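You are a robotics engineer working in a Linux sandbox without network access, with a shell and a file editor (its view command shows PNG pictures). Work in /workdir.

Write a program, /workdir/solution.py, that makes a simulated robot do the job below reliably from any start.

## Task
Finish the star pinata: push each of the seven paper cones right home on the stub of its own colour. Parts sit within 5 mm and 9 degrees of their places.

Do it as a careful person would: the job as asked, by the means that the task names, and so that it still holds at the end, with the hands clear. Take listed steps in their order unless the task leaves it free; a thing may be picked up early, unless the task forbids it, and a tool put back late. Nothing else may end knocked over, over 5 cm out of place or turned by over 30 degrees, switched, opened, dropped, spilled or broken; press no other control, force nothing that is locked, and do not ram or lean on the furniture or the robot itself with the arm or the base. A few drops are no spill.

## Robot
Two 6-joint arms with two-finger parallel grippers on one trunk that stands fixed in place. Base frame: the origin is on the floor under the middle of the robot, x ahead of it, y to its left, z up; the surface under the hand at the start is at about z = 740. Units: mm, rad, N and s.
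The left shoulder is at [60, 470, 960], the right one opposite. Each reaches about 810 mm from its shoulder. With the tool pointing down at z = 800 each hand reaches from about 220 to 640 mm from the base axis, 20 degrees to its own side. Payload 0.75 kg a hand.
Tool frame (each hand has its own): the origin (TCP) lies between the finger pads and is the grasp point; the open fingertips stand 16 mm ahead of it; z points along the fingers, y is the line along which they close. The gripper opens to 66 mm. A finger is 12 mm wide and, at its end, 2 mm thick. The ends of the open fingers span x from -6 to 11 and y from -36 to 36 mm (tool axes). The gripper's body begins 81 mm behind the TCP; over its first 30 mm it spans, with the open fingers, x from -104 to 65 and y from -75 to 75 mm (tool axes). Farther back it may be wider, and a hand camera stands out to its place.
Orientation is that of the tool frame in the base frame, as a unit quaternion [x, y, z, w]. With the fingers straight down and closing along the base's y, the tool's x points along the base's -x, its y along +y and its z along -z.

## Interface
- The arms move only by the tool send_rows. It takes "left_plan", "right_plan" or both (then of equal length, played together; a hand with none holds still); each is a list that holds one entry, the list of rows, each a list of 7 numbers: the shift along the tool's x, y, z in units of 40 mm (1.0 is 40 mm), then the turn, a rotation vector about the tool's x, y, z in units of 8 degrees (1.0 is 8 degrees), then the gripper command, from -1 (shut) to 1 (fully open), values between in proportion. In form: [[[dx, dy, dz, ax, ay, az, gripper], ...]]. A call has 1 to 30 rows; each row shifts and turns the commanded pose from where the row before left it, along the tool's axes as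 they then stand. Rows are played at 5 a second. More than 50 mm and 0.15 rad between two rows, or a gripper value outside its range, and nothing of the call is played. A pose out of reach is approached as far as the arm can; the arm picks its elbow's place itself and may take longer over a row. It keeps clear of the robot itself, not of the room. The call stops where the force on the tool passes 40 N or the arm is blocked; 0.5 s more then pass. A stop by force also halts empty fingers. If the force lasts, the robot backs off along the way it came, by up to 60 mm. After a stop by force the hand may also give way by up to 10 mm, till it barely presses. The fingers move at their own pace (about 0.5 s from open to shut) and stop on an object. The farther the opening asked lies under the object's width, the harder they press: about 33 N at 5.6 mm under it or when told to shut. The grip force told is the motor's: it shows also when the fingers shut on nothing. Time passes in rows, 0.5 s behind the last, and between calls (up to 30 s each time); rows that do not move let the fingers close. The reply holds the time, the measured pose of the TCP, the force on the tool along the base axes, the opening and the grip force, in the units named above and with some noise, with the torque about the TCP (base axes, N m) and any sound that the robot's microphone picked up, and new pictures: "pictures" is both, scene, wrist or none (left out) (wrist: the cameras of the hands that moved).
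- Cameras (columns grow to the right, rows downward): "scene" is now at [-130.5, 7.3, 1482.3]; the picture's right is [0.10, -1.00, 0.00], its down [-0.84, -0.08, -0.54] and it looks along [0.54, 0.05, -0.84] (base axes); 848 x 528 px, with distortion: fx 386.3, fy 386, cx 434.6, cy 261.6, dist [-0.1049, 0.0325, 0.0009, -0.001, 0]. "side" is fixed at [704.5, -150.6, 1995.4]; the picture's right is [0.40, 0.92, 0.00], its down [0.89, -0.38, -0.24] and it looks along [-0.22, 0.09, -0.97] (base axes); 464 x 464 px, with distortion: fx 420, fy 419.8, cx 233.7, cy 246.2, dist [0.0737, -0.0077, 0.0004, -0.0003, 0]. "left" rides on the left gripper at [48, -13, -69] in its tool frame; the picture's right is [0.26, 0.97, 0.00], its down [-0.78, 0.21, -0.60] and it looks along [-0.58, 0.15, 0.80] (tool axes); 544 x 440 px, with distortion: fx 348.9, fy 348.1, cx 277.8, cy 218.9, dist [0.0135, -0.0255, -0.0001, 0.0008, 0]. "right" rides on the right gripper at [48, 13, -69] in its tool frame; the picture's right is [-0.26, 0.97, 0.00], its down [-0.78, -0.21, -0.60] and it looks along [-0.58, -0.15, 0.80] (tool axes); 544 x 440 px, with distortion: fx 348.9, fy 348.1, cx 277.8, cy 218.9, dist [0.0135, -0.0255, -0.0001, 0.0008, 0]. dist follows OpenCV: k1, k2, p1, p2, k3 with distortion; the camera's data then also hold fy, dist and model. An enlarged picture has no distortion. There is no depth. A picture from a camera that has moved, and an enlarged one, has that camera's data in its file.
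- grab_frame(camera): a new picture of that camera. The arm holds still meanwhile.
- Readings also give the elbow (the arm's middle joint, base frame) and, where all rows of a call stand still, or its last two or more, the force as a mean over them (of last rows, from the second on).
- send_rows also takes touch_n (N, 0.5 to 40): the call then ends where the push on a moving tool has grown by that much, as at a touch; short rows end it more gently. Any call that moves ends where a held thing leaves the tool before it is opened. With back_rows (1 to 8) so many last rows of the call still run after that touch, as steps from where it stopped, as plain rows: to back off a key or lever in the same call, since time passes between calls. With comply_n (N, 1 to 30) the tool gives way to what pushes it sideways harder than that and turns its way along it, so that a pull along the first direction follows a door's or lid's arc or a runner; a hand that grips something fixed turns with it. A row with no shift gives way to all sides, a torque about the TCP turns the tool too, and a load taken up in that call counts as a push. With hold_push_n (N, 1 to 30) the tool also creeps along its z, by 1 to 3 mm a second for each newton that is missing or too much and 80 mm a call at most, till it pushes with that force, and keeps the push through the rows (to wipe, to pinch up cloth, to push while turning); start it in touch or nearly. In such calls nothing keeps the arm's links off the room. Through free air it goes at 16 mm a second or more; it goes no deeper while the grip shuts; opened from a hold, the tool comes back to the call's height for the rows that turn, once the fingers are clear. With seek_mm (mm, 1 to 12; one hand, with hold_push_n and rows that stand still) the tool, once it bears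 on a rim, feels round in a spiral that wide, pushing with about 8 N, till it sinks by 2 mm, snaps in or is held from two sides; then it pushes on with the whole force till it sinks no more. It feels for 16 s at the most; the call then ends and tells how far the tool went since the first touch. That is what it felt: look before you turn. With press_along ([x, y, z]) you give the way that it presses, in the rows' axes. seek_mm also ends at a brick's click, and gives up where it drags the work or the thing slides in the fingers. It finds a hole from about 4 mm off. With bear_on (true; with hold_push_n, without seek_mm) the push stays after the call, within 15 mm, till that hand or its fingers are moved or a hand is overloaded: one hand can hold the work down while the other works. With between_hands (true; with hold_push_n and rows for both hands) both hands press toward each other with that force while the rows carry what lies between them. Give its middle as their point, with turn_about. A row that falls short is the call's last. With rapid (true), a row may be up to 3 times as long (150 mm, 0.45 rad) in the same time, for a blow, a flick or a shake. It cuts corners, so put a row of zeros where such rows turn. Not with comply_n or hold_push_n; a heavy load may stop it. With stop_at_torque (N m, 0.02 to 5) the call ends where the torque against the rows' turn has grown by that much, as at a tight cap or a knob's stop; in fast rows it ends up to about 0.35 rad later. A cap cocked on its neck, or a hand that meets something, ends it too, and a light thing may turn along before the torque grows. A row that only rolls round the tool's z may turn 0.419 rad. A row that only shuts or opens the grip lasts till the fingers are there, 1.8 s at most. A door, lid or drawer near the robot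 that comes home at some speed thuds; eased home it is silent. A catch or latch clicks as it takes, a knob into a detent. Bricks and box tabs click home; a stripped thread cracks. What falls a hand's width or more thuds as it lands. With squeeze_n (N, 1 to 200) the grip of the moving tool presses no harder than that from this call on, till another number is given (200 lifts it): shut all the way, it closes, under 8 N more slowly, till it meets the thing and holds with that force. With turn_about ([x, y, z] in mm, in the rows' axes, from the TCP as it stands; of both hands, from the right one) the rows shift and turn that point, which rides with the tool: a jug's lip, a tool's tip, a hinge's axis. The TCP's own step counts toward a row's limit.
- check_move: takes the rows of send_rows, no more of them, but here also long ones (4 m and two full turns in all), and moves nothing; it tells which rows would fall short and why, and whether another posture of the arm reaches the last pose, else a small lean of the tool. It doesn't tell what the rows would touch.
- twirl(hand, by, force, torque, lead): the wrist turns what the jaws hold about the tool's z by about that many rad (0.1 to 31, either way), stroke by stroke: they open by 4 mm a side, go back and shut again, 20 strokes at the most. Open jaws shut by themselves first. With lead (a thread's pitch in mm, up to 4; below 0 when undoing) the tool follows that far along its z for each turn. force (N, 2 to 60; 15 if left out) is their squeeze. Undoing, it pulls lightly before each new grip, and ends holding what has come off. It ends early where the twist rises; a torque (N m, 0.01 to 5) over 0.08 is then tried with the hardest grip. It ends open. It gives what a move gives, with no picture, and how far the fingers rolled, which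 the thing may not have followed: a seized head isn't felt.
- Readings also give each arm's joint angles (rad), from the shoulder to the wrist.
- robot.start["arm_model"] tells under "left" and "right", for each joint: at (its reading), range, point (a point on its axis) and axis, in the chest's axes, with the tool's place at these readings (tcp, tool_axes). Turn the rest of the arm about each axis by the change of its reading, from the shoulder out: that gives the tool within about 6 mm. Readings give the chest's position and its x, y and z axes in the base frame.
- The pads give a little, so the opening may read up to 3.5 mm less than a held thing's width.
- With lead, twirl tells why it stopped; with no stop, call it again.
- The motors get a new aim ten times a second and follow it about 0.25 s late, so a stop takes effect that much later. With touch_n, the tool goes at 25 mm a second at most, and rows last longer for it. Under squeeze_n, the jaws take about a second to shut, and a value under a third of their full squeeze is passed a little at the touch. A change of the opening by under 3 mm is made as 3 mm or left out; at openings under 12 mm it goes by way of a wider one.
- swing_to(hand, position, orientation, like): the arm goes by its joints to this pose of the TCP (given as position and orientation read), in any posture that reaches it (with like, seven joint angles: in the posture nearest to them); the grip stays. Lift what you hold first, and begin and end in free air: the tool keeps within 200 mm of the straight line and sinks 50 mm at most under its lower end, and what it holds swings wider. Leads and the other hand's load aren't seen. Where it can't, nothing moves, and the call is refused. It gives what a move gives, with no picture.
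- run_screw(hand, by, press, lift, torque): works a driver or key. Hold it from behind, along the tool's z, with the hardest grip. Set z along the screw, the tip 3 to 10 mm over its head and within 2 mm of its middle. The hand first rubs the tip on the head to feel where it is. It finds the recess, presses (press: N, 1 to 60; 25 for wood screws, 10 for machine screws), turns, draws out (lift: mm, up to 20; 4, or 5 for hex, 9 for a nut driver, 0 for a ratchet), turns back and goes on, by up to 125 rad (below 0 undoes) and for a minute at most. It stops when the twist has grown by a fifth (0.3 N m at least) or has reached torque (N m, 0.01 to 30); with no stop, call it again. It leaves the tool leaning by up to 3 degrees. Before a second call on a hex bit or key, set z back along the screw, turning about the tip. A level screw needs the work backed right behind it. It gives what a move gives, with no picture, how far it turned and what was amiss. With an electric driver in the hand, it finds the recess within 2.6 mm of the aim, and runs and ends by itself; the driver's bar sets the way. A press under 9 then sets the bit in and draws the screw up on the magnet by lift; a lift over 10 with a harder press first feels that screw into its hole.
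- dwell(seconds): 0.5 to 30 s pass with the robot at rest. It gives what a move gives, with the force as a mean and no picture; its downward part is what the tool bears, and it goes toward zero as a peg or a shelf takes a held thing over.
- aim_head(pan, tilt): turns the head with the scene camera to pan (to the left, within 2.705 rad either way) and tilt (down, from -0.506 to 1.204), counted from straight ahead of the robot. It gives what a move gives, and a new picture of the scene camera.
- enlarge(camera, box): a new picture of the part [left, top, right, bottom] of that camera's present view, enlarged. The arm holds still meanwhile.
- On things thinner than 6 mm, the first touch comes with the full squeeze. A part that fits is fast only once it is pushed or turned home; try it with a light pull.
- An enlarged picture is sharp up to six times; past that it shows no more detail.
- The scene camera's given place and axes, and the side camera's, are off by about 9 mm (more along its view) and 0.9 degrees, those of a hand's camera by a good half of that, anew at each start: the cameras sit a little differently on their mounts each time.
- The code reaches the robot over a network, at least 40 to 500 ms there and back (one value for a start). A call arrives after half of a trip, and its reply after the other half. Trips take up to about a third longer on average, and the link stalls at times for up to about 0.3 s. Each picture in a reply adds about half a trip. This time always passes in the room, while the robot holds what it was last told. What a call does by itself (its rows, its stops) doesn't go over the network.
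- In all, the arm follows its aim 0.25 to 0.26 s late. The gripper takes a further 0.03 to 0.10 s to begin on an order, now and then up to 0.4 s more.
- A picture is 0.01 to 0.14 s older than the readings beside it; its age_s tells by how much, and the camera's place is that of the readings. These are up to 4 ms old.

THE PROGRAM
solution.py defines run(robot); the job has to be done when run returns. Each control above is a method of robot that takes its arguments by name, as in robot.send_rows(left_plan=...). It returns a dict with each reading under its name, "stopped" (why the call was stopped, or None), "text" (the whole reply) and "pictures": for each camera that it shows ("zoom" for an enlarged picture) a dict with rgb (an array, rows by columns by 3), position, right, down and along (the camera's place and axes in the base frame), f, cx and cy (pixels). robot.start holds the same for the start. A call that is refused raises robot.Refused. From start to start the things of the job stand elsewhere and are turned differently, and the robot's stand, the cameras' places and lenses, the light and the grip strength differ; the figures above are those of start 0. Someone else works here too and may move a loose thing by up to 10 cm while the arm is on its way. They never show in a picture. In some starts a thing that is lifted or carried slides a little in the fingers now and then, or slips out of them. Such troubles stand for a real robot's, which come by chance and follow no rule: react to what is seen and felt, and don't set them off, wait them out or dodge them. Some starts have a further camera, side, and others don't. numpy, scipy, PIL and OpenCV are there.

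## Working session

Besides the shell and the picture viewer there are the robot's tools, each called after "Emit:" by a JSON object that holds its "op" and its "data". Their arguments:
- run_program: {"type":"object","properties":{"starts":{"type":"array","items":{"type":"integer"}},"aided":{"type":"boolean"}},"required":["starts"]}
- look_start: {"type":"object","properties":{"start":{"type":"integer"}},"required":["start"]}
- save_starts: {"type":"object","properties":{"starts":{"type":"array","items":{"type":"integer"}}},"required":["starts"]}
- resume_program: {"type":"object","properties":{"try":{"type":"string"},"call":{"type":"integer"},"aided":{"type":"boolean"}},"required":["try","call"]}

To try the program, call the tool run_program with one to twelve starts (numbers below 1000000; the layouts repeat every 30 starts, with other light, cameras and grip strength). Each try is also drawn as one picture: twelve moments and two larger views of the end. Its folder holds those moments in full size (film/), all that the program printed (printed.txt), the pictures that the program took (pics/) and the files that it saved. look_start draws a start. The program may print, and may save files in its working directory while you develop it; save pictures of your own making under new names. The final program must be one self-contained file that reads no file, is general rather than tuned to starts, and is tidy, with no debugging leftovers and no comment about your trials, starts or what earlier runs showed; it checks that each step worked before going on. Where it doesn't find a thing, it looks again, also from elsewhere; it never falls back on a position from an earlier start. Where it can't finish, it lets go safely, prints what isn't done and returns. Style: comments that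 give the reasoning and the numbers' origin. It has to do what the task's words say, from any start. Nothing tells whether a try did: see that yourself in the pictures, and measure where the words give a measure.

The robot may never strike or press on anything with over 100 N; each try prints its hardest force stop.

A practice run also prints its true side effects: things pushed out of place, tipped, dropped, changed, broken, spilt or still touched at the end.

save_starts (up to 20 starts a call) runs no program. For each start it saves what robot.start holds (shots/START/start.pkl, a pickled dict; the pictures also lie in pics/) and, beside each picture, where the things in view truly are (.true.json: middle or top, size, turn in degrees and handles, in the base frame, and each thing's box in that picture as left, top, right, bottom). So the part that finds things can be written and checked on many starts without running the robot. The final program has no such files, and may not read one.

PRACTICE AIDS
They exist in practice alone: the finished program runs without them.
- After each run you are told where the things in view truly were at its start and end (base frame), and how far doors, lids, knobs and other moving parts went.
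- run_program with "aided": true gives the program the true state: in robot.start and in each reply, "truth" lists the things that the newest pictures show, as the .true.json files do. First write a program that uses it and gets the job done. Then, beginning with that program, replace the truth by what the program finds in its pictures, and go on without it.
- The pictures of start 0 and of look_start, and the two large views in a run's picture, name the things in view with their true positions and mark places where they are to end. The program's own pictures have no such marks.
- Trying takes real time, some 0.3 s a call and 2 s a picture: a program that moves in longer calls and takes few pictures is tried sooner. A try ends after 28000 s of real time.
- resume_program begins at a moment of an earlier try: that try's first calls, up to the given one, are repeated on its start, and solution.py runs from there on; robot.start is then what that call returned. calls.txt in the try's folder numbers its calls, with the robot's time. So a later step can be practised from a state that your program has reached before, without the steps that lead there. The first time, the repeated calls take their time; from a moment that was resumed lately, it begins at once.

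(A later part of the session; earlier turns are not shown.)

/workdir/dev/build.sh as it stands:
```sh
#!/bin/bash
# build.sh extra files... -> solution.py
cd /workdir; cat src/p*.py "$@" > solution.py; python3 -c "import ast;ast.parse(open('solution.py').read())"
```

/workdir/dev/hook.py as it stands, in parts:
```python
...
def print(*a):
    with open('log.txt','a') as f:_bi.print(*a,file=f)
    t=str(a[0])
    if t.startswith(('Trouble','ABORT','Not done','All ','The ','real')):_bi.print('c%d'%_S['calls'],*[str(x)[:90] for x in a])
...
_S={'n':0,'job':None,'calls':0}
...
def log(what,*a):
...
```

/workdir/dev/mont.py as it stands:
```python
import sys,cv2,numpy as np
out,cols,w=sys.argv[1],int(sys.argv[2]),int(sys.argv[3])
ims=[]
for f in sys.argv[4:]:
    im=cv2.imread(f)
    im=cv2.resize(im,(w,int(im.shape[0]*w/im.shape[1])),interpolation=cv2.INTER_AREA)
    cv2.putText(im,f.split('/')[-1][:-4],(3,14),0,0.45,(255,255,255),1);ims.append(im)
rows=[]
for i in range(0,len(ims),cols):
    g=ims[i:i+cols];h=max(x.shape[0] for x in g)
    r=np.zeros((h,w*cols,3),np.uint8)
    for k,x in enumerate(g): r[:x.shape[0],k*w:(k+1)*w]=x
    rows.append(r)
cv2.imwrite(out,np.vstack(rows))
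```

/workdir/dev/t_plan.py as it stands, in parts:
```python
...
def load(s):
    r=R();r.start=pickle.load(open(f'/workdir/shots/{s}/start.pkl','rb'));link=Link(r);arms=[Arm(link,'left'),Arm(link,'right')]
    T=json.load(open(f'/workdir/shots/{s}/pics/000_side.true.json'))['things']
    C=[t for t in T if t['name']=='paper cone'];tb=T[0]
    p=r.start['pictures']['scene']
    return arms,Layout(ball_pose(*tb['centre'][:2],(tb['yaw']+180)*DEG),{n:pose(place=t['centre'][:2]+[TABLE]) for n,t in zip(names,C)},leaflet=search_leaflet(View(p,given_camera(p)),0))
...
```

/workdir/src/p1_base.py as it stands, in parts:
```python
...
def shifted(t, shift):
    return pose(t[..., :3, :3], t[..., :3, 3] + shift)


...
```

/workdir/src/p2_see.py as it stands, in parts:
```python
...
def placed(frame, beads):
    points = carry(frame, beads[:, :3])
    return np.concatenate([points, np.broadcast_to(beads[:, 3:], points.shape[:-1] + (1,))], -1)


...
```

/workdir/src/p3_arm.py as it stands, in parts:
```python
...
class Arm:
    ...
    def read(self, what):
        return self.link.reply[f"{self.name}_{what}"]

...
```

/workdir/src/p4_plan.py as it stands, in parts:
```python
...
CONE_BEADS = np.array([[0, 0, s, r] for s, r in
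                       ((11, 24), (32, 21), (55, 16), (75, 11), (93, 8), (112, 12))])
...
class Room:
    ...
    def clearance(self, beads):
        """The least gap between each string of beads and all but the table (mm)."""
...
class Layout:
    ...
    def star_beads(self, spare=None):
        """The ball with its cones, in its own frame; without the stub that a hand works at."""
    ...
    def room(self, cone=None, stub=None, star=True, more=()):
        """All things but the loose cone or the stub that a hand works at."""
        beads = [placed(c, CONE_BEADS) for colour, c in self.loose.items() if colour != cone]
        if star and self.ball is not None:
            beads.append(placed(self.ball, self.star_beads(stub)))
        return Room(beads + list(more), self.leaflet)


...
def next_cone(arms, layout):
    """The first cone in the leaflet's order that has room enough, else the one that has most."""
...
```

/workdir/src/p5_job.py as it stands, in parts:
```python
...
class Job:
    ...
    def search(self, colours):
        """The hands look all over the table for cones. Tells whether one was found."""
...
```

```bash
cd /workdir && ls runs/025_start68/film; cat > dev/jumps.py <<'EOF'
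import re,sys,glob,numpy as np
for d in sorted(sum((glob.glob(p) for p in sys.argv[1:]),[])):
    last={};out=[]
    try:L=open(d+'/log.txt').read().split('\n')
    except:continue
    for l in L:
        if 'SURVEY' not in l:continue
        lo=l.split('loose')[1].split('seated')[0]
        for c,ly,x,y in re.findall(r'(\w\w)(L-?\d+)?\((-?\d+),(-?\d+)\)',lo):
            p=np.array([int(x),int(y)])
            if c in last and np.linalg.norm(p-last[c])>4:out.append(f"{l.split()[0]} {c}{ly} {last[c]}->{p}")
            last[c]=p
    if out:print(d,'; '.join(out))
EOF
python3 dev/jumps.py 'runs/02[1235]_*'; grep -l "not where\|no longer" runs/02[1235]*/log.txt
```

```text
00_0s.png
01_45s.png
02_85s.png
03_144s.png
04_234s.png
05_318s.png
06_487s.png
07_601s.png
08_739s.png
09_833s.png
10_934s.png
11_1062s.png
runs/022_start0 c377 pi [ 389 -466]->[ 506 -458]
runs/022_start17 c595 re [501 136]->[512 120]; c798 re [511 121]->[430  56]
runs/022_start21 c469 bl [326 159]->[505 320]
runs/025_start68 c285 piL11 [ 533 -495]->[ 549 -260]; c424 piL148 [ 549 -260]->[ 511 -456]
runs/025_start71 c77 bl [516  51]->[517  56]
```

```bash
cd /workdir && python3 - <<'EOF'
from PIL import Image
import glob
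ims=[]
for s in range(60,72):
    im=Image.open(f'runs/025_start{s}/film.png').crop((170,680,560,920))
    ims.append(im)
W=Image.new('RGB',(390*4,240*3))
for i,im in enumerate(ims):W.paste(im,(390*(i%4),240*(i//4)))
W.save('/tmp/ends.png')
EOF
```

```text
(no output)
```

View /tmp/ends.png

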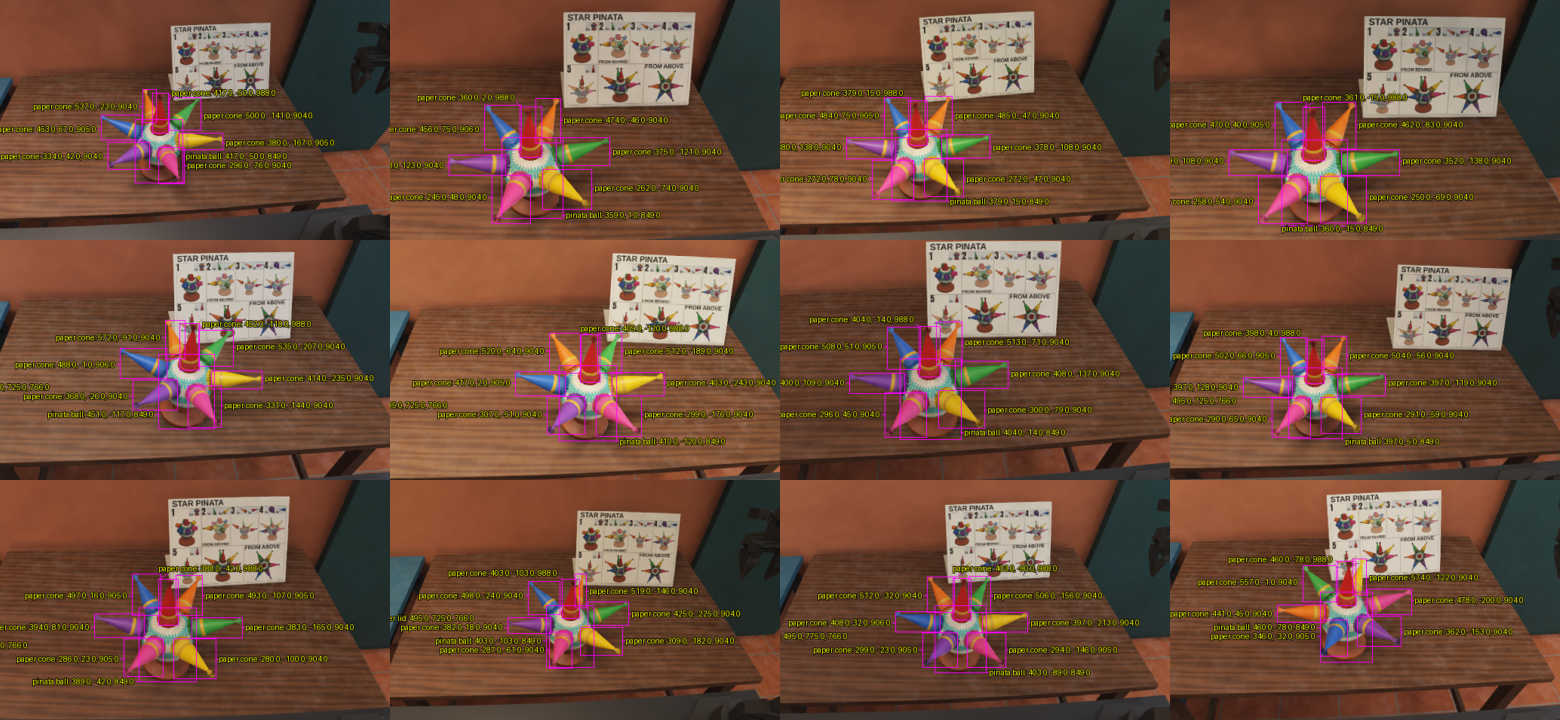

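```bash
cd /workdir && cp -r src dev/src_025 && cat dev/drop.py
python3 - <<'EOF'
import re,glob,numpy as np
for d in sorted(glob.glob('runs/02[1235]_*')):
    last=None;st=False;out=[]
    try:L=open(d+'/log.txt').read().split('\n')
    except:continue
    for l in L:
        if ' stroke ' in l:st=True
        if 'SURVEY' in l:
            m=re.search(r'ball \[\s*(-?[\d.]+)\s+(-?[\d.]+)\s*\] (-?[\d.]+)',l);p=np.array([float(x) for x in m.groups()])
            if last is not None and not st and (np.linalg.norm(p[:2]-last[:2])>6 or abs((p[2]-last[2]+180)%360-180)>4):out.append(f'{l.split()[0]} {last}->{p}')
            last=p;st=False
    if out:print(d,out)
EOF
```

```text
# dev only: lets a cone fall now and then, to practise the recovery
MAXT=14
_follow2=Arm.follow
_take=Job.take
def take(self,plan,colour):
    _S['takes']=_S.get('takes',0)+1
    if _S['takes']==1:_S['rng']=np.random.default_rng(int(abs(self.layout.ball[0,3])*100));_S['when']=set(_S['rng'].choice(np.arange(1,8),2,replace=False))
    _take(self,plan,colour)
    _S['drop']=_S['rng'].integers(1,3) if _S['takes'] in _S['when'] else 0
Job.take=take
def follow(self,corners):
    if self.held is not None and _S.get('drop'):
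        _S['drop']-=1
        if not _S['drop']:
            path=[s for a,b in zip([self.goal,*corners],corners) for s in eased_steps(a,b)]
            n=int(len(path)*_S['rng'].uniform(0,1)**2)
            if n:self.play(path[:n])
            print('The cone is dropped at',(self.hand@self.held)[:3,3].round())
            self.grip(OPEN);self.grip(0);self.resume()
            raise Trouble('dropped')
    _follow2(self,corners)
Arm.follow=follow
runs/022_start0 ['c315 [408.6 -37.7 -28.8]->[406.8 -42.6 -33. ]', 'c572 [404.8 -39.1  10. ]->[412.3 -41.3   3.8]']
runs/022_start10 ['c415 [389.9 -86.4 -29.2]->[345.4 -51.9 -34.3]']
runs/022_start17 ['c894 [ 436.8 -127.8  -62.3]->[ 441.3 -131.4  -67.2]']
runs/022_start6 ['c150 [442.   21.2 -14. ]->[438.8  25.6 -18.9]', 'c415 [444.3  27.9 -19.4]->[485.8 135.3   2.2]']
runs/022_start9 ['c192 [389.3 -50.  -28.7]->[385.4 -58.2 -22.2]']
runs/023_start12 ['c384 [343.1 -57.9 -28.1]->[346.7 -63.6 -30.4]']
```

```bash
cd /workdir && grep -n -B14 "^c415 .*SURVEY" runs/022_start10/log.txt | cut -c1-170;  grep -n -B10 "^c415 .*SURVEY" runs/022_start6/log.txt | cut -c1-170
```

```text
252-c401 t796 see_ball 0.68 [-0.6  0.5  0.2] [-0.   0.  -0.3]
253-c401 t796 push pink [ 4.  -1.6  8.2] [1.7 3. ] lag [ 4.  -3.8 -1.8] F [-3.3, -2.3, 1.0] true [3.7 3.1 4.3] 72
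254-c403 t800 see_held pink 0.64 [-3.9 -0.6  2.7] [ 0.3 11.   0. ] gap 43.2
255-c403 t800 see_ball 0.65 [0.  0.6 0.4] [ 0.   0.1 -0.3]
256-c403 t800 push pink [ 5.4 -2.   7.9] [0.2 3.4] lag [ 3.  -4.4 -1.6] F [-0.2, -0.6, 0.1] true [3.  2.7 2.5] 71
257-c405 t805 see_held pink 0.62 [-4.  -0.5  3.2] [ 0.2 10.2 -0. ] gap 43.2
258-c405 t805 see_ball 0.64 [-0.   0.6  0.3] [ 0.   0.  -0.2]
259-c405 t805 push pink [ 5.9 -2.2  8.1] [-0.8  3.2] lag [ 4.2 -4.2 -2.4] F [-3.1, -0.6, -1.3] true [2.9 3.4 2.3] 71
260-c407 t810 see_held pink 0.61 [-4.1 -0.6  3.8] [ 0.3  9.7 -0. ] gap 43.2
261-c407 t810 see_ball 0.63 [0.4 0.4 0.1] [-0.   0.  -0.1]
262-c407 t810 push pink [ 7.4 -2.9  8.8] [-1.2  3.4] lag [ 3.6 -5.1 -1.7] F [-1.8, -1.3, -0.8] true [3.1 1.2 2.7] 71
263-Trouble: the pink cone does not go on its stub.
264-c412 t822 ball 0.8905908096280087
265-      errors right 6 [ 0.6 -0.6  0.   1.7 -1.6 -0.3] [-17.7  -6.7  -1.6] [0.2 0.3 0.1]
266:c415 t822 SURVEY ball [345.4 -51.9] -34.3 loose pu(543,305) bl(413,179) re(481,68) seated ye[0.2 0.8 1.8][3.5 0.2] gr[-0.1  0.7  2. ][4.2 0.5] or[0.1 0.3 1.9][ 2.6 -0
292-c406 t698 push blue [ 0.2 -1.   2.7] [1.4 5.1] lag [-5.5 -3.9 -2.4] F [-2.6, 2.4, 0.0] true [3.  3.8 2.5] 72
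293-c408 t702 see_held blue 0.73 [-7.9  0.6  2.1] [0.4 8.3 0.1] gap 41.6
294-c408 t702 see_ball 0.82 [1.7 1.3 0.1] [-0.1  0.1  0.3]
295-c408 t702 push blue [ 0.5 -0.9  3. ] [-0.3  4.9] lag [-5.7 -4.7 -2.2] F [-5.1, 5.0, 0.6] true [4.  1.6 2.2] 72
296-Trouble: the blue cone does not go on its stub.
297-FOLLOW left c 409 410 aligned True from [-24.5  44.6  58.1 -36.5  64.2 -32.5] via [16.7 -8.4 91.9 -0.  96.5 16.7] now [-20.4  44.2  61.4 -32.9  67.3 -29. ]
298-Trouble: the left arm was stopped: stopped in row 5 (left hand): the force on the tool passed its limit at 40 N (the readings are from after the stop); the commanded 
299-FOLLOW left c 410 411 aligned False from [-20.4  44.2  61.4 -32.9  67.3 -29. ] via [ -0.9   2.7  75.9 -12.4  88.3  -3.9] [  8.5 -12.5  83.9  -1.5  87.2   8.2] [16.7 -
300-Trouble: the left arm was stopped: stopped in row 6 (left hand): the force on the tool passed its limit at 40 N (the readings are from after the stop); the commanded 
301-c414 t714 ball 0.9081081081081082
302:c415 t714 SURVEY ball [485.8 135.3] 2.2 loose or(582,-203) re(557,236) seated ye[ 0.4 -0.1  2.5][-0.3 -1.2] gr[-0.4  0.6  2.1][ 4.9 -0.3] pi[-0.2 -0.6  3. ][2.5 1.3] 
```

```bash
cd /workdir && cat > dev/ghost.py <<'EOF'

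# dev only: spoils the belief after a survey, as if someone had moved a thing
MAXT=16
_step=Job.step
def step(self):
    n=_S['steps']=_S.get('steps',0)+1
    if n==1:
        r=_S['rng']=np.random.default_rng(int(abs(self.layout.ball[0,3])*100))
        k=r.choice(np.arange(3,13),4,replace=False);_S['ev']=dict(zip(k,['cone','ball','hide','late']));print('The events',_S['ev'])
    r=_S['rng'];ev=_S['ev'].get(n);L=self.layout
    a=r.uniform(0,6.3);d=r.uniform(15,100)*np.array([np.cos(a),np.sin(a),0])
    if ev=='cone' and L.loose:
        c=next_cone(self.arms,L)[0]
        if c in L.loose:
            new=shifted(L.loose[c],d)
            if L.room(cone=c).clearance(placed(new,CONE_BEADS))>10:L.loose[c]=new;print('The ghost cone',c,d)
    if ev=='ball':
        new=shifted(L.ball,d)
        if L.room(star=False).clearance(placed(new,L.star_beads()))>5 and new[0,3]>310:L.ball=new;print('The ghost ball',d)
    if ev=='hide' and L.loose:
        c=r.choice(list(L.loose));del L.loose[c];print('The hidden cone',c)
    if ev=='late':_S['late']=d
    return _step(self)
Job.step=step
_ahead=Job.look_ahead
def look_ahead(self,arm,colour,known,near):
    seen=_ahead(self,arm,colour,known,near)
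    if _S.get('late') is not None and _S['rng'].uniform()<0.6:
        d=_S['late'];_S['late']=None;print('The late ghost',colour,d);seen=shifted(seen,d)
    return seen
Job.look_ahead=look_ahead
EOF
dev/build.sh dev/hook.py dev/ghost.py
```

```text
(no output)
```

Emit:
{"op": "run_program", "data": {"starts": [42,43,44,45,46,47,48,49,50,51], "aided": true}}

```text
start 42: the program ran to its end; ended at 1137 s after 568 calls; force stops 0; side effects: none; picture: runs/026_start42/film.png
truly, at the start (base frame, mm): pinata ball middle [532.0, -101.0, 849.0], turned -109.0 degrees; paper cone middle [490.0, -464.0, 801.0], turned 67.0 degrees; paper cone middle [425.0, 275.0, 801.0], turned -66.0 degrees; paper cone middle [394.0, -421.0, 801.0], turned -176.0 degrees; paper cone middle [455.0, -280.0, 801.0], turned -19.0 degrees; paper cone middle [245.0, 244.0, 801.0], turned 77.0 degrees; paper cone middle [516.0, 280.0, 801.0], turned 32.0 degrees; paper cone middle [407.0, 204.0, 801.0], turned 99.0 degrees
truly, at the end (base frame, mm): pinata ball middle [323.0, 43.0, 849.0], turned 152.0 degrees; paper cone middle [215.0, 101.0, 904.0], turned 121.0 degrees; paper cone middle [218.0, -22.0, 904.0], turned -76.0 degrees; paper cone middle [326.0, -81.0, 904.0], turned 28.0 degrees; paper cone middle [433.0, -16.0, 904.0], turned -91.0 degrees; paper cone middle [428.0, 108.0, 905.0], turned 148.0 degrees; paper cone middle [320.0, 166.0, 904.0], turned 169.0 degrees; paper cone middle [324.0, 42.0, 988.0], turned -170.0 degrees; steamer lid middle [445.0, 725.0, 766.0], turned -90.0 degrees
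c17 The events {np.int64(10): 'cone', np.int64(4): 'ball', np.int64(9): 'hide', np.int64(7): 'late'}
c87 The ghost ball [ 24.8 -22.9   0. ]
c89 Trouble: the ball is not where it was.
c195 The late ghost green [95.  -9.3  0. ]
c198 Trouble: the green cone is no longer before the hand.
c265 The hidden cone red
c328 The ghost cone pink [-14.  -34.8   0. ]
c331 Trouble: the pink cone is not where it was.
c568 All cones are home.
c568 real 1793 calls 568

start 43: the program ran to its end; ended at 1054 s after 556 calls; force stops 1, the hardest at 51 N; side effects: none; picture: runs/026_start43/film.png
truly, at the start (base frame, mm): pinata ball middle [500.0, -42.0, 849.0], turned -145.0 degrees; paper cone middle [377.0, -502.0, 801.0], turned -158.0 degrees; paper cone middle [352.0, 263.0, 801.0], turned -112.0 degrees; paper cone middle [487.0, -392.0, 801.0], turned 113.0 degrees; paper cone middle [608.0, -428.0, 801.0], turned 26.0 degrees; paper cone middle [485.0, 200.0, 801.0], turned 75.0 degrees; paper cone middle [587.0, 305.0, 801.0], turned -114.0 degrees; paper cone middle [649.0, 138.0, 801.0], turned -116.0 degrees
truly, at the end (base frame, mm): pinata ball middle [395.0, -16.0, 849.0], turned 148.0 degrees; paper cone middle [290.0, 50.0, 904.0], turned 25.0 degrees; paper cone middle [285.0, -73.0, 904.0], turned -117.0 degrees; paper cone middle [390.0, -139.0, 904.0], turned 54.0 degrees; paper cone middle [499.0, -81.0, 904.0], turned 29.0 degrees; paper cone middle [503.0, 41.0, 905.0], turned 116.0 degrees; paper cone middle [400.0, 107.0, 904.0], turned -6.0 degrees; paper cone middle [395.0, -16.0, 988.0], turned -131.0 degrees; steamer lid middle [545.0, 725.0, 766.0], turned -90.0 degrees
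c17 The events {np.int64(3): 'cone', np.int64(9): 'ball', np.int64(7): 'hide', np.int64(5): 'late'}
c51 The ghost cone pink [26.8  1.7  0. ]
c163 The late ghost None [-50.8  63.9   0. ]
c169 Trouble: the right arm fell short: stopped in row 1 (right hand): the force on the tool pa
c229 The hidden cone orange
c358 The ghost ball [-31.2  24.3   0. ]
c375 Trouble: the ball is not where it was.
c556 All cones are home.
c556 real 1759 calls 556

start 44: the program ran to its end; ended at 1240 s after 621 calls; force stops 0; side effects: none; picture: runs/026_start44/film.png
truly, at the start (base frame, mm): pinata ball middle [477.0, -239.0, 849.0], turned -108.0 degrees; paper cone middle [468.0, -542.0, 801.0], turned 165.0 degrees; paper cone middle [396.0, 187.0, 801.0], turned 8.0 degrees; paper cone middle [405.0, -448.0, 801.0], turned -142.0 degrees; paper cone middle [568.0, -442.0, 801.0], turned 180.0 degrees; paper cone middle [329.0, -1.0, 801.0], turned -71.0 degrees; paper cone middle [478.0, 124.0, 801.0], turned 45.0 degrees; paper cone middle [569.0, -57.0, 801.0], turned 90.0 degrees
truly, at the end (base frame, mm): pinata ball middle [462.0, 103.0, 849.0], turned -28.0 degrees; paper cone middle [570.0, 44.0, 904.0], turned 97.0 degrees; paper cone middle [568.0, 167.0, 904.0], turned 135.0 degrees; paper cone middle [459.0, 226.0, 904.0], turned -46.0 degrees; paper cone middle [354.0, 161.0, 904.0], turned 50.0 degrees; paper cone middle [357.0, 39.0, 904.0], turned 0.0 degrees; paper cone middle [465.0, -20.0, 904.0], turned -28.0 degrees; paper cone middle [463.0, 104.0, 988.0], turned 62.0 degrees; steamer lid middle [495.0, 675.0, 766.0], turned -90.0 degrees
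c17 The events {np.int64(7): 'cone', np.int64(10): 'ball', np.int64(9): 'hide', np.int64(8): 'late'}
c275 The ghost cone pink [48.2  4.4  0. ]
c278 Trouble: the pink cone is not where it was.
c289 The late ghost pink [17.6 -0.8  0. ]
c348 The hidden cone red
c416 The ghost ball [29.8 82.6  0. ]
c418 Trouble: the ball is not where it was.
c621 All cones are home.
c621 real 2011 calls 621

start 45: the program ran to its end; ended at 1309 s after 625 calls; force stops 0; side effects: none; picture: runs/026_start45/film.png
truly, at the start (base frame, mm): pinata ball middle [472.0, -76.0, 849.0], turned 31.0 degrees; paper cone middle [628.0, -403.0, 801.0], turned -18.0 degrees; paper cone middle [575.0, 219.0, 801.0], turned -138.0 degrees; paper cone middle [395.0, -355.0, 801.0], turned 11.0 degrees; paper cone middle [591.0, -250.0, 801.0], turned 59.0 degrees; paper cone middle [398.0, 146.0, 801.0], turned 56.0 degrees; paper cone middle [547.0, 333.0, 801.0], turned 79.0 degrees; paper cone middle [474.0, 121.0, 801.0], turned 16.0 degrees; steamer lid middle [545.0, 775.0, 766.0], turned -90.0 degrees; steamer rack middle [435.0, 970.0, 814.0], turned -90.0 degrees
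truly, at the end (base frame, mm): pinata ball middle [438.0, -31.0, 849.0], turned -143.0 degrees; paper cone middle [338.0, -104.0, 904.0], turned 127.0 degrees; paper cone middle [452.0, -153.0, 904.0], turned -171.0 degrees; paper cone middle [551.0, -79.0, 904.0], turned -65.0 degrees; paper cone middle [536.0, 44.0, 904.0], turned 117.0 degrees; paper cone middle [423.0, 91.0, 905.0], turned -178.0 degrees; paper cone middle [325.0, 19.0, 904.0], turned -114.0 degrees; paper cone middle [438.0, -31.0, 988.0], turned 91.0 degrees; steamer lid middle [545.0, 775.0, 766.0], turned -90.0 degrees
c17 The events {np.int64(3): 'cone', np.int64(11): 'ball', np.int64(8): 'hide', np.int64(6): 'late'}
c51 The ghost cone yellow [ 36.8 -24.7   0. ]
c140 The late ghost yellow [ 9.4 40.2  0. ]
c144 Trouble: the yellow cone is no longer before the hand.
c217 The hidden cone blue
c403 The ghost ball [28.7 29.1  0. ]
c421 Trouble: the ball is not where it was.
c625 All cones are home.
c625 real 1988 calls 625

start 46: the program ran to its end; ended at 1308 s after 678 calls; force stops 0; side effects: none; picture: runs/026_start46/film.png
truly, at the start (base frame, mm): pinata ball middle [442.0, -130.0, 849.0], turned 128.0 degrees; paper cone middle [523.0, -502.0, 801.0], turned 54.0 degrees; paper cone middle [490.0, 312.0, 801.0], turned -58.0 degrees; paper cone middle [375.0, -376.0, 801.0], turned -50.0 degrees; paper cone middle [568.0, -399.0, 801.0], turned 49.0 degrees; paper cone middle [376.0, 244.0, 801.0], turned -110.0 degrees; paper cone middle [603.0, 285.0, 801.0], turned 134.0 degrees; paper cone middle [382.0, 59.0, 801.0], turned 80.0 degrees
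truly, at the end (base frame, mm): pinata ball middle [306.0, -76.0, 849.0], turned 151.0 degrees; paper cone middle [198.0, -15.0, 904.0], turned 173.0 degrees; paper cone middle [200.0, -140.0, 904.0], turned -124.0 degrees; paper cone middle [307.0, -199.0, 904.0], turned 170.0 degrees; paper cone middle [413.0, -137.0, 904.0], turned 61.0 degrees; paper cone middle [410.0, -14.0, 906.0], turned 4.0 degrees; paper cone middle [304.0, 47.0, 904.0], turned -157.0 degrees; paper cone middle [306.0, -76.0, 988.0], turned 140.0 degrees; steamer lid middle [495.0, 725.0, 766.0], turned -90.0 degrees
c17 The events {np.int64(11): 'cone', np.int64(9): 'ball', np.int64(5): 'hide', np.int64(8): 'late'}
c200 The hidden cone blue
c213 Trouble: the right arm fell short: out of reach.
c384 The late ghost purple [-74.1 -60.1   0. ]
c389 Trouble: the purple cone is no longer before the hand.
c528 The ghost cone blue [-84.3   0.5   0. ]
c531 Trouble: the blue cone is not where it was.
c678 All cones are home.
c678 real 1939 calls 678

start 47: the program ran to its end; ended at 1384 s after 767 calls; force stops 0; side effects: none; picture: runs/026_start47/film.png
truly, at the start (base frame, mm): pinata ball middle [661.0, -105.0, 849.0], turned 166.0 degrees; paper cone middle [396.0, -510.0, 801.0], turned -54.0 degrees; paper cone middle [405.0, 112.0, 801.0], turned 61.0 degrees; paper cone middle [438.0, -273.0, 801.0], turned 64.0 degrees; paper cone middle [517.0, -270.0, 801.0], turned -49.0 degrees; paper cone middle [426.0, -99.0, 801.0], turned 162.0 degrees; paper cone middle [646.0, 79.0, 801.0], turned -177.0 degrees; paper cone middle [507.0, 131.0, 801.0], turned -134.0 degrees
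truly, at the end (base frame, mm): pinata ball middle [450.0, -65.0, 849.0], turned 102.0 degrees; paper cone middle [425.0, 56.0, 904.0], turned -178.0 degrees; paper cone middle [333.0, -27.0, 904.0], turned -144.0 degrees; paper cone middle [357.0, -146.0, 904.0], turned -139.0 degrees; paper cone middle [475.0, -186.0, 904.0], turned -176.0 degrees; paper cone middle [567.0, -102.0, 904.0], turned 163.0 degrees; paper cone middle [541.0, 16.0, 906.0], turned 164.0 degrees; paper cone middle [450.0, -66.0, 988.0], turned -146.0 degrees; steamer lid middle [495.0, 675.0, 766.0], turned -90.0 degrees
c17 The events {np.int64(10): 'cone', np.int64(3): 'ball', np.int64(5): 'hide', np.int64(9): 'late'}
c51 The ghost ball [ -5.2 -32.1   0. ]
c117 The hidden cone purple
c361 The late ghost None [ 51.4 -43.6   0. ]
c369 Trouble: the blue stub is not before the cone.
c445 Trouble: the right arm fell short: out of reach.
c767 All cones are home.
c767 real 2251 calls 767

start 48: the program ran to its end; ended at 1284 s after 694 calls; force stops 0; side effects: none; picture: runs/026_start48/film.png
truly, at the start (base frame, mm): pinata ball middle [475.0, -48.0, 849.0], turned 26.0 degrees; paper cone middle [402.0, -403.0, 801.0], turned 126.0 degrees; paper cone middle [424.0, 214.0, 801.0], turned -17.0 degrees; paper cone middle [381.0, -241.0, 801.0], turned -15.0 degrees; paper cone middle [520.0, -290.0, 801.0], turned 39.0 degrees; paper cone middle [423.0, 296.0, 801.0], turned -10.0 degrees; paper cone middle [631.0, 302.0, 801.0], turned 65.0 degrees; paper cone middle [679.0, 151.0, 801.0], turned 82.0 degrees
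truly, at the end (base frame, mm): pinata ball middle [436.0, -15.0, 849.0], turned 164.0 degrees; paper cone middle [317.0, 19.0, 904.0], turned -96.0 degrees; paper cone middle [348.0, -101.0, 904.0], turned -139.0 degrees; paper cone middle [466.0, -135.0, 904.0], turned -145.0 degrees; paper cone middle [555.0, -48.0, 904.0], turned -37.0 degrees; paper cone middle [524.0, 70.0, 905.0], turned 21.0 degrees; paper cone middle [405.0, 105.0, 904.0], turned -169.0 degrees; paper cone middle [436.0, -15.0, 988.0], turned 78.0 degrees
c17 The events {np.int64(3): 'cone', np.int64(8): 'ball', np.int64(10): 'hide', np.int64(4): 'late'}
c51 The ghost cone yellow [11.  19.5  0. ]
c88 The late ghost None [-12.4  94.    0. ]
c93 Trouble: the ball is no longer before the hand.
c181 The ghost ball [ 34.8 -44.2   0. ]
c183 Trouble: the ball is not where it was.
c262 The hidden cone red
c365 Trouble: the orange cone does not go on its stub.
c694 All cones are home.
c694 real 2142 calls 694

start 49: the program ran to its end; ended at 1180 s after 636 calls; force stops 0; side effects: none; picture: runs/026_start49/film.png
truly, at the start (base frame, mm): pinata ball middle [537.0, -116.0, 849.0], turned -94.0 degrees; paper cone middle [366.0, -483.0, 801.0], turned -118.0 degrees; paper cone middle [339.0, 240.0, 801.0], turned 176.0 degrees; paper cone middle [412.0, -327.0, 801.0], turned 143.0 degrees; paper cone middle [450.0, -477.0, 801.0], turned 172.0 degrees; paper cone middle [340.0, -39.0, 801.0], turned 93.0 degrees; paper cone middle [584.0, 202.0, 801.0], turned 107.0 degrees; paper cone middle [376.0, 133.0, 801.0], turned 12.0 degrees
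truly, at the end (base frame, mm): pinata ball middle [539.0, 10.0, 849.0], turned -3.0 degrees; paper cone middle [662.0, 2.0, 904.0], turned -91.0 degrees; paper cone middle [607.0, 113.0, 904.0], turned -17.0 degrees; paper cone middle [485.0, 120.0, 904.0], turned -65.0 degrees; paper cone middle [416.0, 18.0, 904.0], turned -93.0 degrees; paper cone middle [472.0, -92.0, 906.0], turned -48.0 degrees; paper cone middle [595.0, -100.0, 904.0], turned 4.0 degrees; paper cone middle [540.0, 9.0, 988.0], turned 39.0 degrees; steamer lid middle [445.0, 725.0, 766.0], turned -90.0 degrees
c17 The events {np.int64(10): 'cone', np.int64(9): 'ball', np.int64(5): 'hide', np.int64(8): 'late'}
c161 The hidden cone red
c351 The late ghost purple [69.1 62.   0. ]
c355 Trouble: the purple cone is no longer before the hand.
c363 The ghost ball [-42.4  22.2   0. ]
c364 Trouble: the left arm fell short: out of reach.
c372 The ghost cone purple [ 24.6 -28.4   0. ]
c374 Trouble: the purple cone is not where it was.
c636 All cones are home.
c636 real 1890 calls 636

start 50: the program ran to its end; ended at 1179 s after 564 calls; force stops 0; side effects: none; picture: runs/026_start50/film.png
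truly, at the start (base frame, mm): pinata ball middle [538.0, -164.0, 849.0], turned -10.0 degrees; paper cone middle [471.0, -534.0, 801.0], turned 97.0 degrees; paper cone middle [372.0, 305.0, 801.0], turned -127.0 degrees; paper cone middle [355.0, -418.0, 801.0], turned -72.0 degrees; paper cone middle [451.0, -330.0, 801.0], turned 1.0 degrees; paper cone middle [457.0, 223.0, 801.0], turned 53.0 degrees; paper cone middle [697.0, 193.0, 801.0], turned 113.0 degrees; paper cone middle [387.0, 97.0, 801.0], turned 150.0 degrees
truly, at the end (base frame, mm): pinata ball middle [400.0, -88.0, 849.0], turned 176.0 degrees; paper cone middle [277.0, -80.0, 904.0], turned -93.0 degrees; paper cone middle [331.0, -190.0, 904.0], turned -169.0 degrees; paper cone middle [455.0, -198.0, 904.0], turned -162.0 degrees; paper cone middle [524.0, -96.0, 904.0], turned -4.0 degrees; paper cone middle [468.0, 13.0, 906.0], turned 109.0 degrees; paper cone middle [347.0, 23.0, 904.0], turned -146.0 degrees; paper cone middle [400.0, -88.0, 988.0], turned -151.0 degrees; steamer lid middle [495.0, 775.0, 766.0], turned -90.0 degrees
c17 The events {np.int64(11): 'cone', np.int64(9): 'ball', np.int64(12): 'hide', np.int64(7): 'late'}
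c293 The late ghost pink [-66.   23.5   0. ]
c297 Trouble: the pink cone is no longer before the hand.
c306 The ghost ball [26.9 10.8  0. ]
c421 The ghost cone blue [  8.1 -16.8   0. ]
c445 The hidden cone red
c564 All cones are home.
c564 real 1850 calls 564

start 51: the program ran to its end; ended at 1197 s after 504 calls; force stops 0; side effects: none; picture: runs/026_start51/film.png
truly, at the start (base frame, mm): pinata ball middle [328.0, -30.0, 849.0], turned 28.0 degrees; paper cone middle [339.0, -342.0, 801.0], turned -23.0 degrees; paper cone middle [511.0, 342.0, 801.0], turned -80.0 degrees; paper cone middle [346.0, -256.0, 801.0], turned -148.0 degrees; paper cone middle [419.0, -350.0, 801.0], turned -15.0 degrees; paper cone middle [342.0, 158.0, 801.0], turned 171.0 degrees; paper cone middle [605.0, 225.0, 801.0], turned -167.0 degrees; paper cone middle [455.0, 172.0, 801.0], turned -140.0 degrees
truly, at the end (base frame, mm): pinata ball middle [335.0, -41.0, 849.0], turned 162.0 degrees; paper cone middle [217.0, -3.0, 904.0], turned 64.0 degrees; paper cone middle [244.0, -125.0, 904.0], turned -74.0 degrees; paper cone middle [360.0, -162.0, 904.0], turned 101.0 degrees; paper cone middle [452.0, -79.0, 904.0], turned 47.0 degrees; paper cone middle [425.0, 41.0, 905.0], turned -70.0 degrees; paper cone middle [308.0, 79.0, 904.0], turned -25.0 degrees; paper cone middle [335.0, -42.0, 988.0], turned -148.0 degrees; steamer lid middle [395.0, 775.0, 766.0], turned -90.0 degrees; pinata leaflet middle [644.0, -394.0, 873.0], turned -78.0 degrees
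c17 The events {np.int64(5): 'cone', np.int64(12): 'ball', np.int64(3): 'hide', np.int64(11): 'late'}
c51 The hidden cone yellow
c159 The ghost cone orange [61.  62.3  0. ]
c504 All cones are home.
c504 real 1879 calls 504
```

```bash
cd /workdir && python3 - <<'EOF'
import re,glob,json,numpy as np
names='pi ye gr or bl pu re'.split()
for d in sorted(glob.glob('runs/02[1-6]_*')):
    s=int(d.split('start')[1])%30
    T=json.load(open(f'shots/{s}/pics/000_side.true.json'))['things'];C=[t['centre'][:2] for t in T if t['name']=='paper cone']
    try:l=[l for l in open(d+'/log.txt') if 'SURVEY' in l][0]
    except:continue
    m=re.search(r'ball \[\s*(-?[\d.]+)\s+(-?[\d.]+)\s*\] (-?[\d.]+)',l);b=np.array([float(x) for x in m.groups()])
    lo=l.split('loose')[1].split('seated')[0]
    P={c:np.array([int(x),int(y)]) for c,ly,x,y in re.findall(r'(\w\w)(L-?\d+)?\((-?\d+),(-?\d+)\)',lo)}
    D={n:P[n]-np.array(c) for n,c in zip(names,C) if n in P};D['ball']=b[:2]-T[0]['centre'][:2]
    med=np.median(list(D.values()),0)
    big={n:(v-med).round() for n,v in D.items() if np.linalg.norm(v-med)>14}
    if big or len(P)<7:print(d,len(P),big)
EOF
grep -n -B8 -A6 "force on the tool" runs/026_start43/log.txt | cut -c1-250
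```

```text
runs/026_start46 6 {'or': array([-355.,  711.])}
73-c149 t252 see_cone green 0.98 [ 3.8 -0.3 -1.2] [0.4 0.2 0. ]
74-c152 t257 see_cone green 1.00 [0.5 0.3 0.9] [-0.2 -0.   0. ]
75-c154 t259 see_cone green 0.95 [-0.1 -0.3  0.2] [-0.1 -0.1  0. ]
76-c160 t270 see_held green 0.98 [-0.1 -0.6  0.3] [ 0.5 -0.3  0. ] gap 43.2
77-c163 t280 see_held green 0.99 [-1.  -0.4  0.2] [ 0.5  0.2 -0. ] gap 42.7
78-c163 t280 see_ball 0.93 [-0.2 -0.8  0.4] [-0.  -0.3  0.1]
79-The late ghost None [-50.8  63.9   0. ]
80-vantage [-45. -60.  50.]
81:Trouble: the right arm fell short: stopped in row 1 (right hand): the force on the tool passed its limit at 51 N (the readings are from after the stop); the commanded pose is now the measured one.
82-c173 t299 ball 0.9360568383658969
83-      errors right 3 [ 0.8 -0.2  0.2  0.3 -0.7  1.9] [-7.2  3.9 -0.9] [-0.1 -0.1  0.1]
84-c178 t299 SURVEY ball [386.8  -7.7] -42.7 loose or(599,-416) pi(369,-492) pu(571,316) bl(470,211) re(634,150) seated ye[-0.   0.5  4.1][ 4.1 -0.4] missing ['green'] leaf [ 847. -508.]
85-    true ball [400. -18.] -43 ye [ 5.1 -1.   5. ] 73
86-c182 t316 see_held green 0.99 [-2.9 -0.5  0.3] [ 0.1  1.1 -0. ] gap 42.2
87-c182 t316 see_ball 0.92 [-1.3  0.5 -0.3] [0.4 0.2 0.5]
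```

```bash
cd /workdir && grep -E "SURVEY|plan|stroke|Trouble|FOLLOW|slipped|The " runs/026_start46/log.txt | cut -c1-230; ls runs/026_start46/pics | head -40
```

```text
c16 t12 SURVEY ball [ 431.8 -126.7] -52.3 loose ye(482,316) gr(365,-372) orL71(203,316) pi(513,-498) bl(368,247) re(374,62) seated  missing ['purple'] leaf [1065.  743.]
The events {np.int64(11): 'cone', np.int64(9): 'ball', np.int64(5): 'hide', np.int64(8): 'late'}
c47 t63 SURVEY ball [ 431.8 -126.7] -52.3 loose ye(482,316) gr(365,-372) orL70(202,277) pi(513,-498) bl(368,247) re(374,62) seated  missing ['purple'] leaf [1065.  743.]
c76 t114 SURVEY ball [ 431.8 -126.7] -52.3 loose ye(482,316) gr(366,-372) orL-71(202,375) pi(513,-498) bl(368,247) re(374,62) seated  missing ['purple'] leaf [1065.  743.]
c89 t144 stroke right to [310. -40.] -30 25 [40.4 13.3 88.5  2.3 66.5 -5.8]
c119 t194 SURVEY ball [311.9 -38.5] -30.9 loose ye(482,316) gr(366,-372) orL71(191,527) pi(513,-498) bl(368,247) re(374,62) seated  missing ['purple'] leaf [1065.  743.]
c132 t230 plan yellow left 23 [ -4.6  24.1 136.3  49.1 -32.4 -21.4]
c199 t353 SURVEY ball [311.7 -38.4] -30.9 loose gr(366,-372) orL72(204,327) pi(513,-498) bl(368,247) re(374,62) seated ye[0.5 0.7 1.5][ 1.2 -0.3] missing ['purple'] leaf [1065.  743.]
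The hidden cone blue
c212 t388 plan green right 25 [-21.7  20.7 147.8 -89.8 -47.5  15.7]
FOLLOW right c 212 213 aligned True from [-16.7  -8.4  91.9   0.   96.5 -16.7] via [-20.9  -3.4 117.1   0.   17.2 -57.2] [-20.9  -3.4 117.1   0.  -17.2 -57.2] [ -23.4   -0.3  132.4 -142.7  -58.6   60.8] now [-20.6  -3.9 117.5 -11.
Trouble: the right arm fell short: out of reach.
c223 t401 SURVEY ball [311.7 -38.4] -30.9 loose gr(365,-372) orL71(191,511) pi(513,-498) bl(368,247) re(374,62) seated ye[0.5 0.7 1.5][ 1.3 -0.3] missing ['purple'] leaf [1065.  743.]
c236 t437 plan green right 25 [ -21.6   25.4  133.3 -115.7  -55.1   26.3]
c293 t545 SURVEY ball [312.  -38.2] -30.9 loose orL71(202,251) pi(513,-498) bl(368,247) re(374,62) seated ye[0.5 0.8 1.8][2.8 0.2] gr[0.3 0.3 0.9][1.1 0.6] missing ['purple'] leaf [1065.  743.]
c306 t580 plan pink right 23 [-21.4  25.  134.8 -57.1 -35.3  23.9]
c368 t698 SURVEY ball [311.2 -37.7] -31.1 loose orL71(202,240) bl(368,247) re(374,62) seated ye[0.3 1.  1.9][ 3.3 -0.5] gr[0.4 0.1 1.8][3.4 0.5] pi[ 0.8 -0.2  3. ][-1.8  1. ] missing ['purple'] leaf [1065.  743.]
c381 t732 plan purple left 23 [ -7.1  34.7 110.5  71.5 -24.3 -49.3]
The late ghost purple [-74.1 -60.1   0. ]
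Trouble: the purple cone is no longer before the hand.
c398 t757 SURVEY ball [311.2 -37.7] -31.1 loose orL-71(203,402) bl(368,247) re(374,62) seated ye[0.3 0.9 1.9][ 3.2 -0.6] gr[0.4 0.1 1.8][3.4 0.6] pi[ 0.8 -0.2  2.9][-1.7  1. ] missing ['purple'] leaf [1065.  743.]
c414 t796 plan purple left 23 [ -7.4  34.7 110.4  71.3 -24.1 -49.3]
c471 t910 SURVEY ball [312.9 -39.5] -32.4 loose or(557,-395) bl(368,247) re(374,62) seated ye[0.4 0.8 2.2][ 3.1 -0.5] gr[0.  0.5 2.3][ 4.4 -0.8] pi[ 0.7 -0.5  2.8][1.  0.4] pu[0.4 0.1 1.1][ 0.8 -0.4] missing [] leaf [1065.  743.]
c472 t910 plan orange right 24 [ 18.9  28.1 126.7  51.7 -28.9 -24.9]
c527 t1023 SURVEY ball [313.5 -39.8] -32.3 loose bl(368,247) re(374,62) seated ye[0.3 0.7 2. ][ 3.2 -0.6] gr[0.2 0.3 2.2][ 4.2 -0.7] or[ 0.2 -0.2  0.6][0.9 0. ] pi[ 0.6 -0.4  3.2][1.3 0.3] pu[ 0.1 -0.3  2.2][ 3.5 -0.3] missing [] 
The ghost cone blue [-84.3   0.5   0. ]
c528 t1023 plan blue left 17 [ -5.9  25.8 131.3 118.9 -56.9 -28. ]
Trouble: the blue cone is not where it was.
c537 t1047 SURVEY ball [313.5 -39.8] -32.3 loose bl(368,247) re(374,62) seated ye[0.3 0.8 1.9][ 3.4 -0.5] gr[0.2 0.3 2.2][ 4.2 -0.7] or[ 0.2 -0.1  0.7][0.9 0. ] pi[ 0.6 -0.4  3.1][1.4 0.3] pu[ 0.1 -0.3  2.1][ 3.6 -0.4] missing [] 
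c538 t1047 plan blue left 17 [-10.8  45.6  86.6 -37.4  83.2 143.9]
c594 t1151 SURVEY ball [314.3 -39. ] -32.0 loose re(374,62) seated ye[0.4 0.8 2.1][ 3.3 -0.3] gr[0.1 0.4 2.2][ 4.3 -0.7] or[ 0.3 -0.4  2.5][3.6 0.7] pi[ 0.6 -0.5  3. ][1.6 0.3] pu[ 0.1 -0.3  2.3][ 4.1 -0.9] bl[0.2 0.3 0.5][ 1.1 -0
c595 t1151 stroke left to [290. -80.] -30 25 [-74.5  16.6  91.5  34.3  46.2 -62.7]
c619 t1194 SURVEY ball [296.1 -72.9] -29.2 loose re(374,62) seated ye[0.3 0.8 1.4][4.4 0.1] gr[0.2 0.1 2.1][ 3.8 -0.6] or[ 0.2 -0.2  2.7][4.1 0.3] pi[ 0.4 -0.3  2.6][ 2.3 -0.2] pu[ 0.  -0.5  2.2][ 3.5 -0.7] bl[ 0.  -0.2  0.7][ 1.6
c620 t1194 plan red left 24 [-28.3  46.   85.7 -57.   63.5 123.4]
c677 t1306 SURVEY ball [296.2 -72.8] -29.1 loose  seated ye[0.3 0.9 1.5][4.4 0.1] gr[0.1 0.2 2.3][ 4.3 -0.6] or[0.  0.2 2.8][ 4.5 -0.8] pi[ 0.5 -0.3  2.4][ 2.6 -0.3] pu[-0.1 -0.6  2.4][ 3.8 -0.3] bl[-0.  -0.4  1. ][ 2.  -0.4] re[ 
000_left.json
000_left.png
000_right.json
000_right.png
000_scene.json
000_scene.png
000_side.json
000_side.png
006_left.json
006_left.png
007_right.json
007_right.png
009_scene.json
009_scene.png
010_scene.json
010_scene.png
011_zoom.json
011_zoom.png
012_zoom.json
012_zoom.png
013_zoom.json
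013_zoom.png
014_zoom.json
014_zoom.png
015_zoom.json
015_zoom.png
016_zoom.json
016_zoom.png
017_zoom.json
017_zoom.png
018_zoom.json
018_zoom.png
019_scene.json
019_scene.png
022_right.json
022_right.png
026_right.json
026_right.png
031_right.json
031_right.png
```

```bash
cd /workdir && python3 - <<'EOF'
from PIL import Image
im=Image.open('runs/026_start46/pics/010_scene.png');im.resize((1696,1056),Image.LANCZOS).save('/tmp/a.png')
EOF
python3 dev/mont.py /tmp/b.png 4 420 runs/026_start46/pics/01[1-8]_zoom.png
```

```text
(no output)
```

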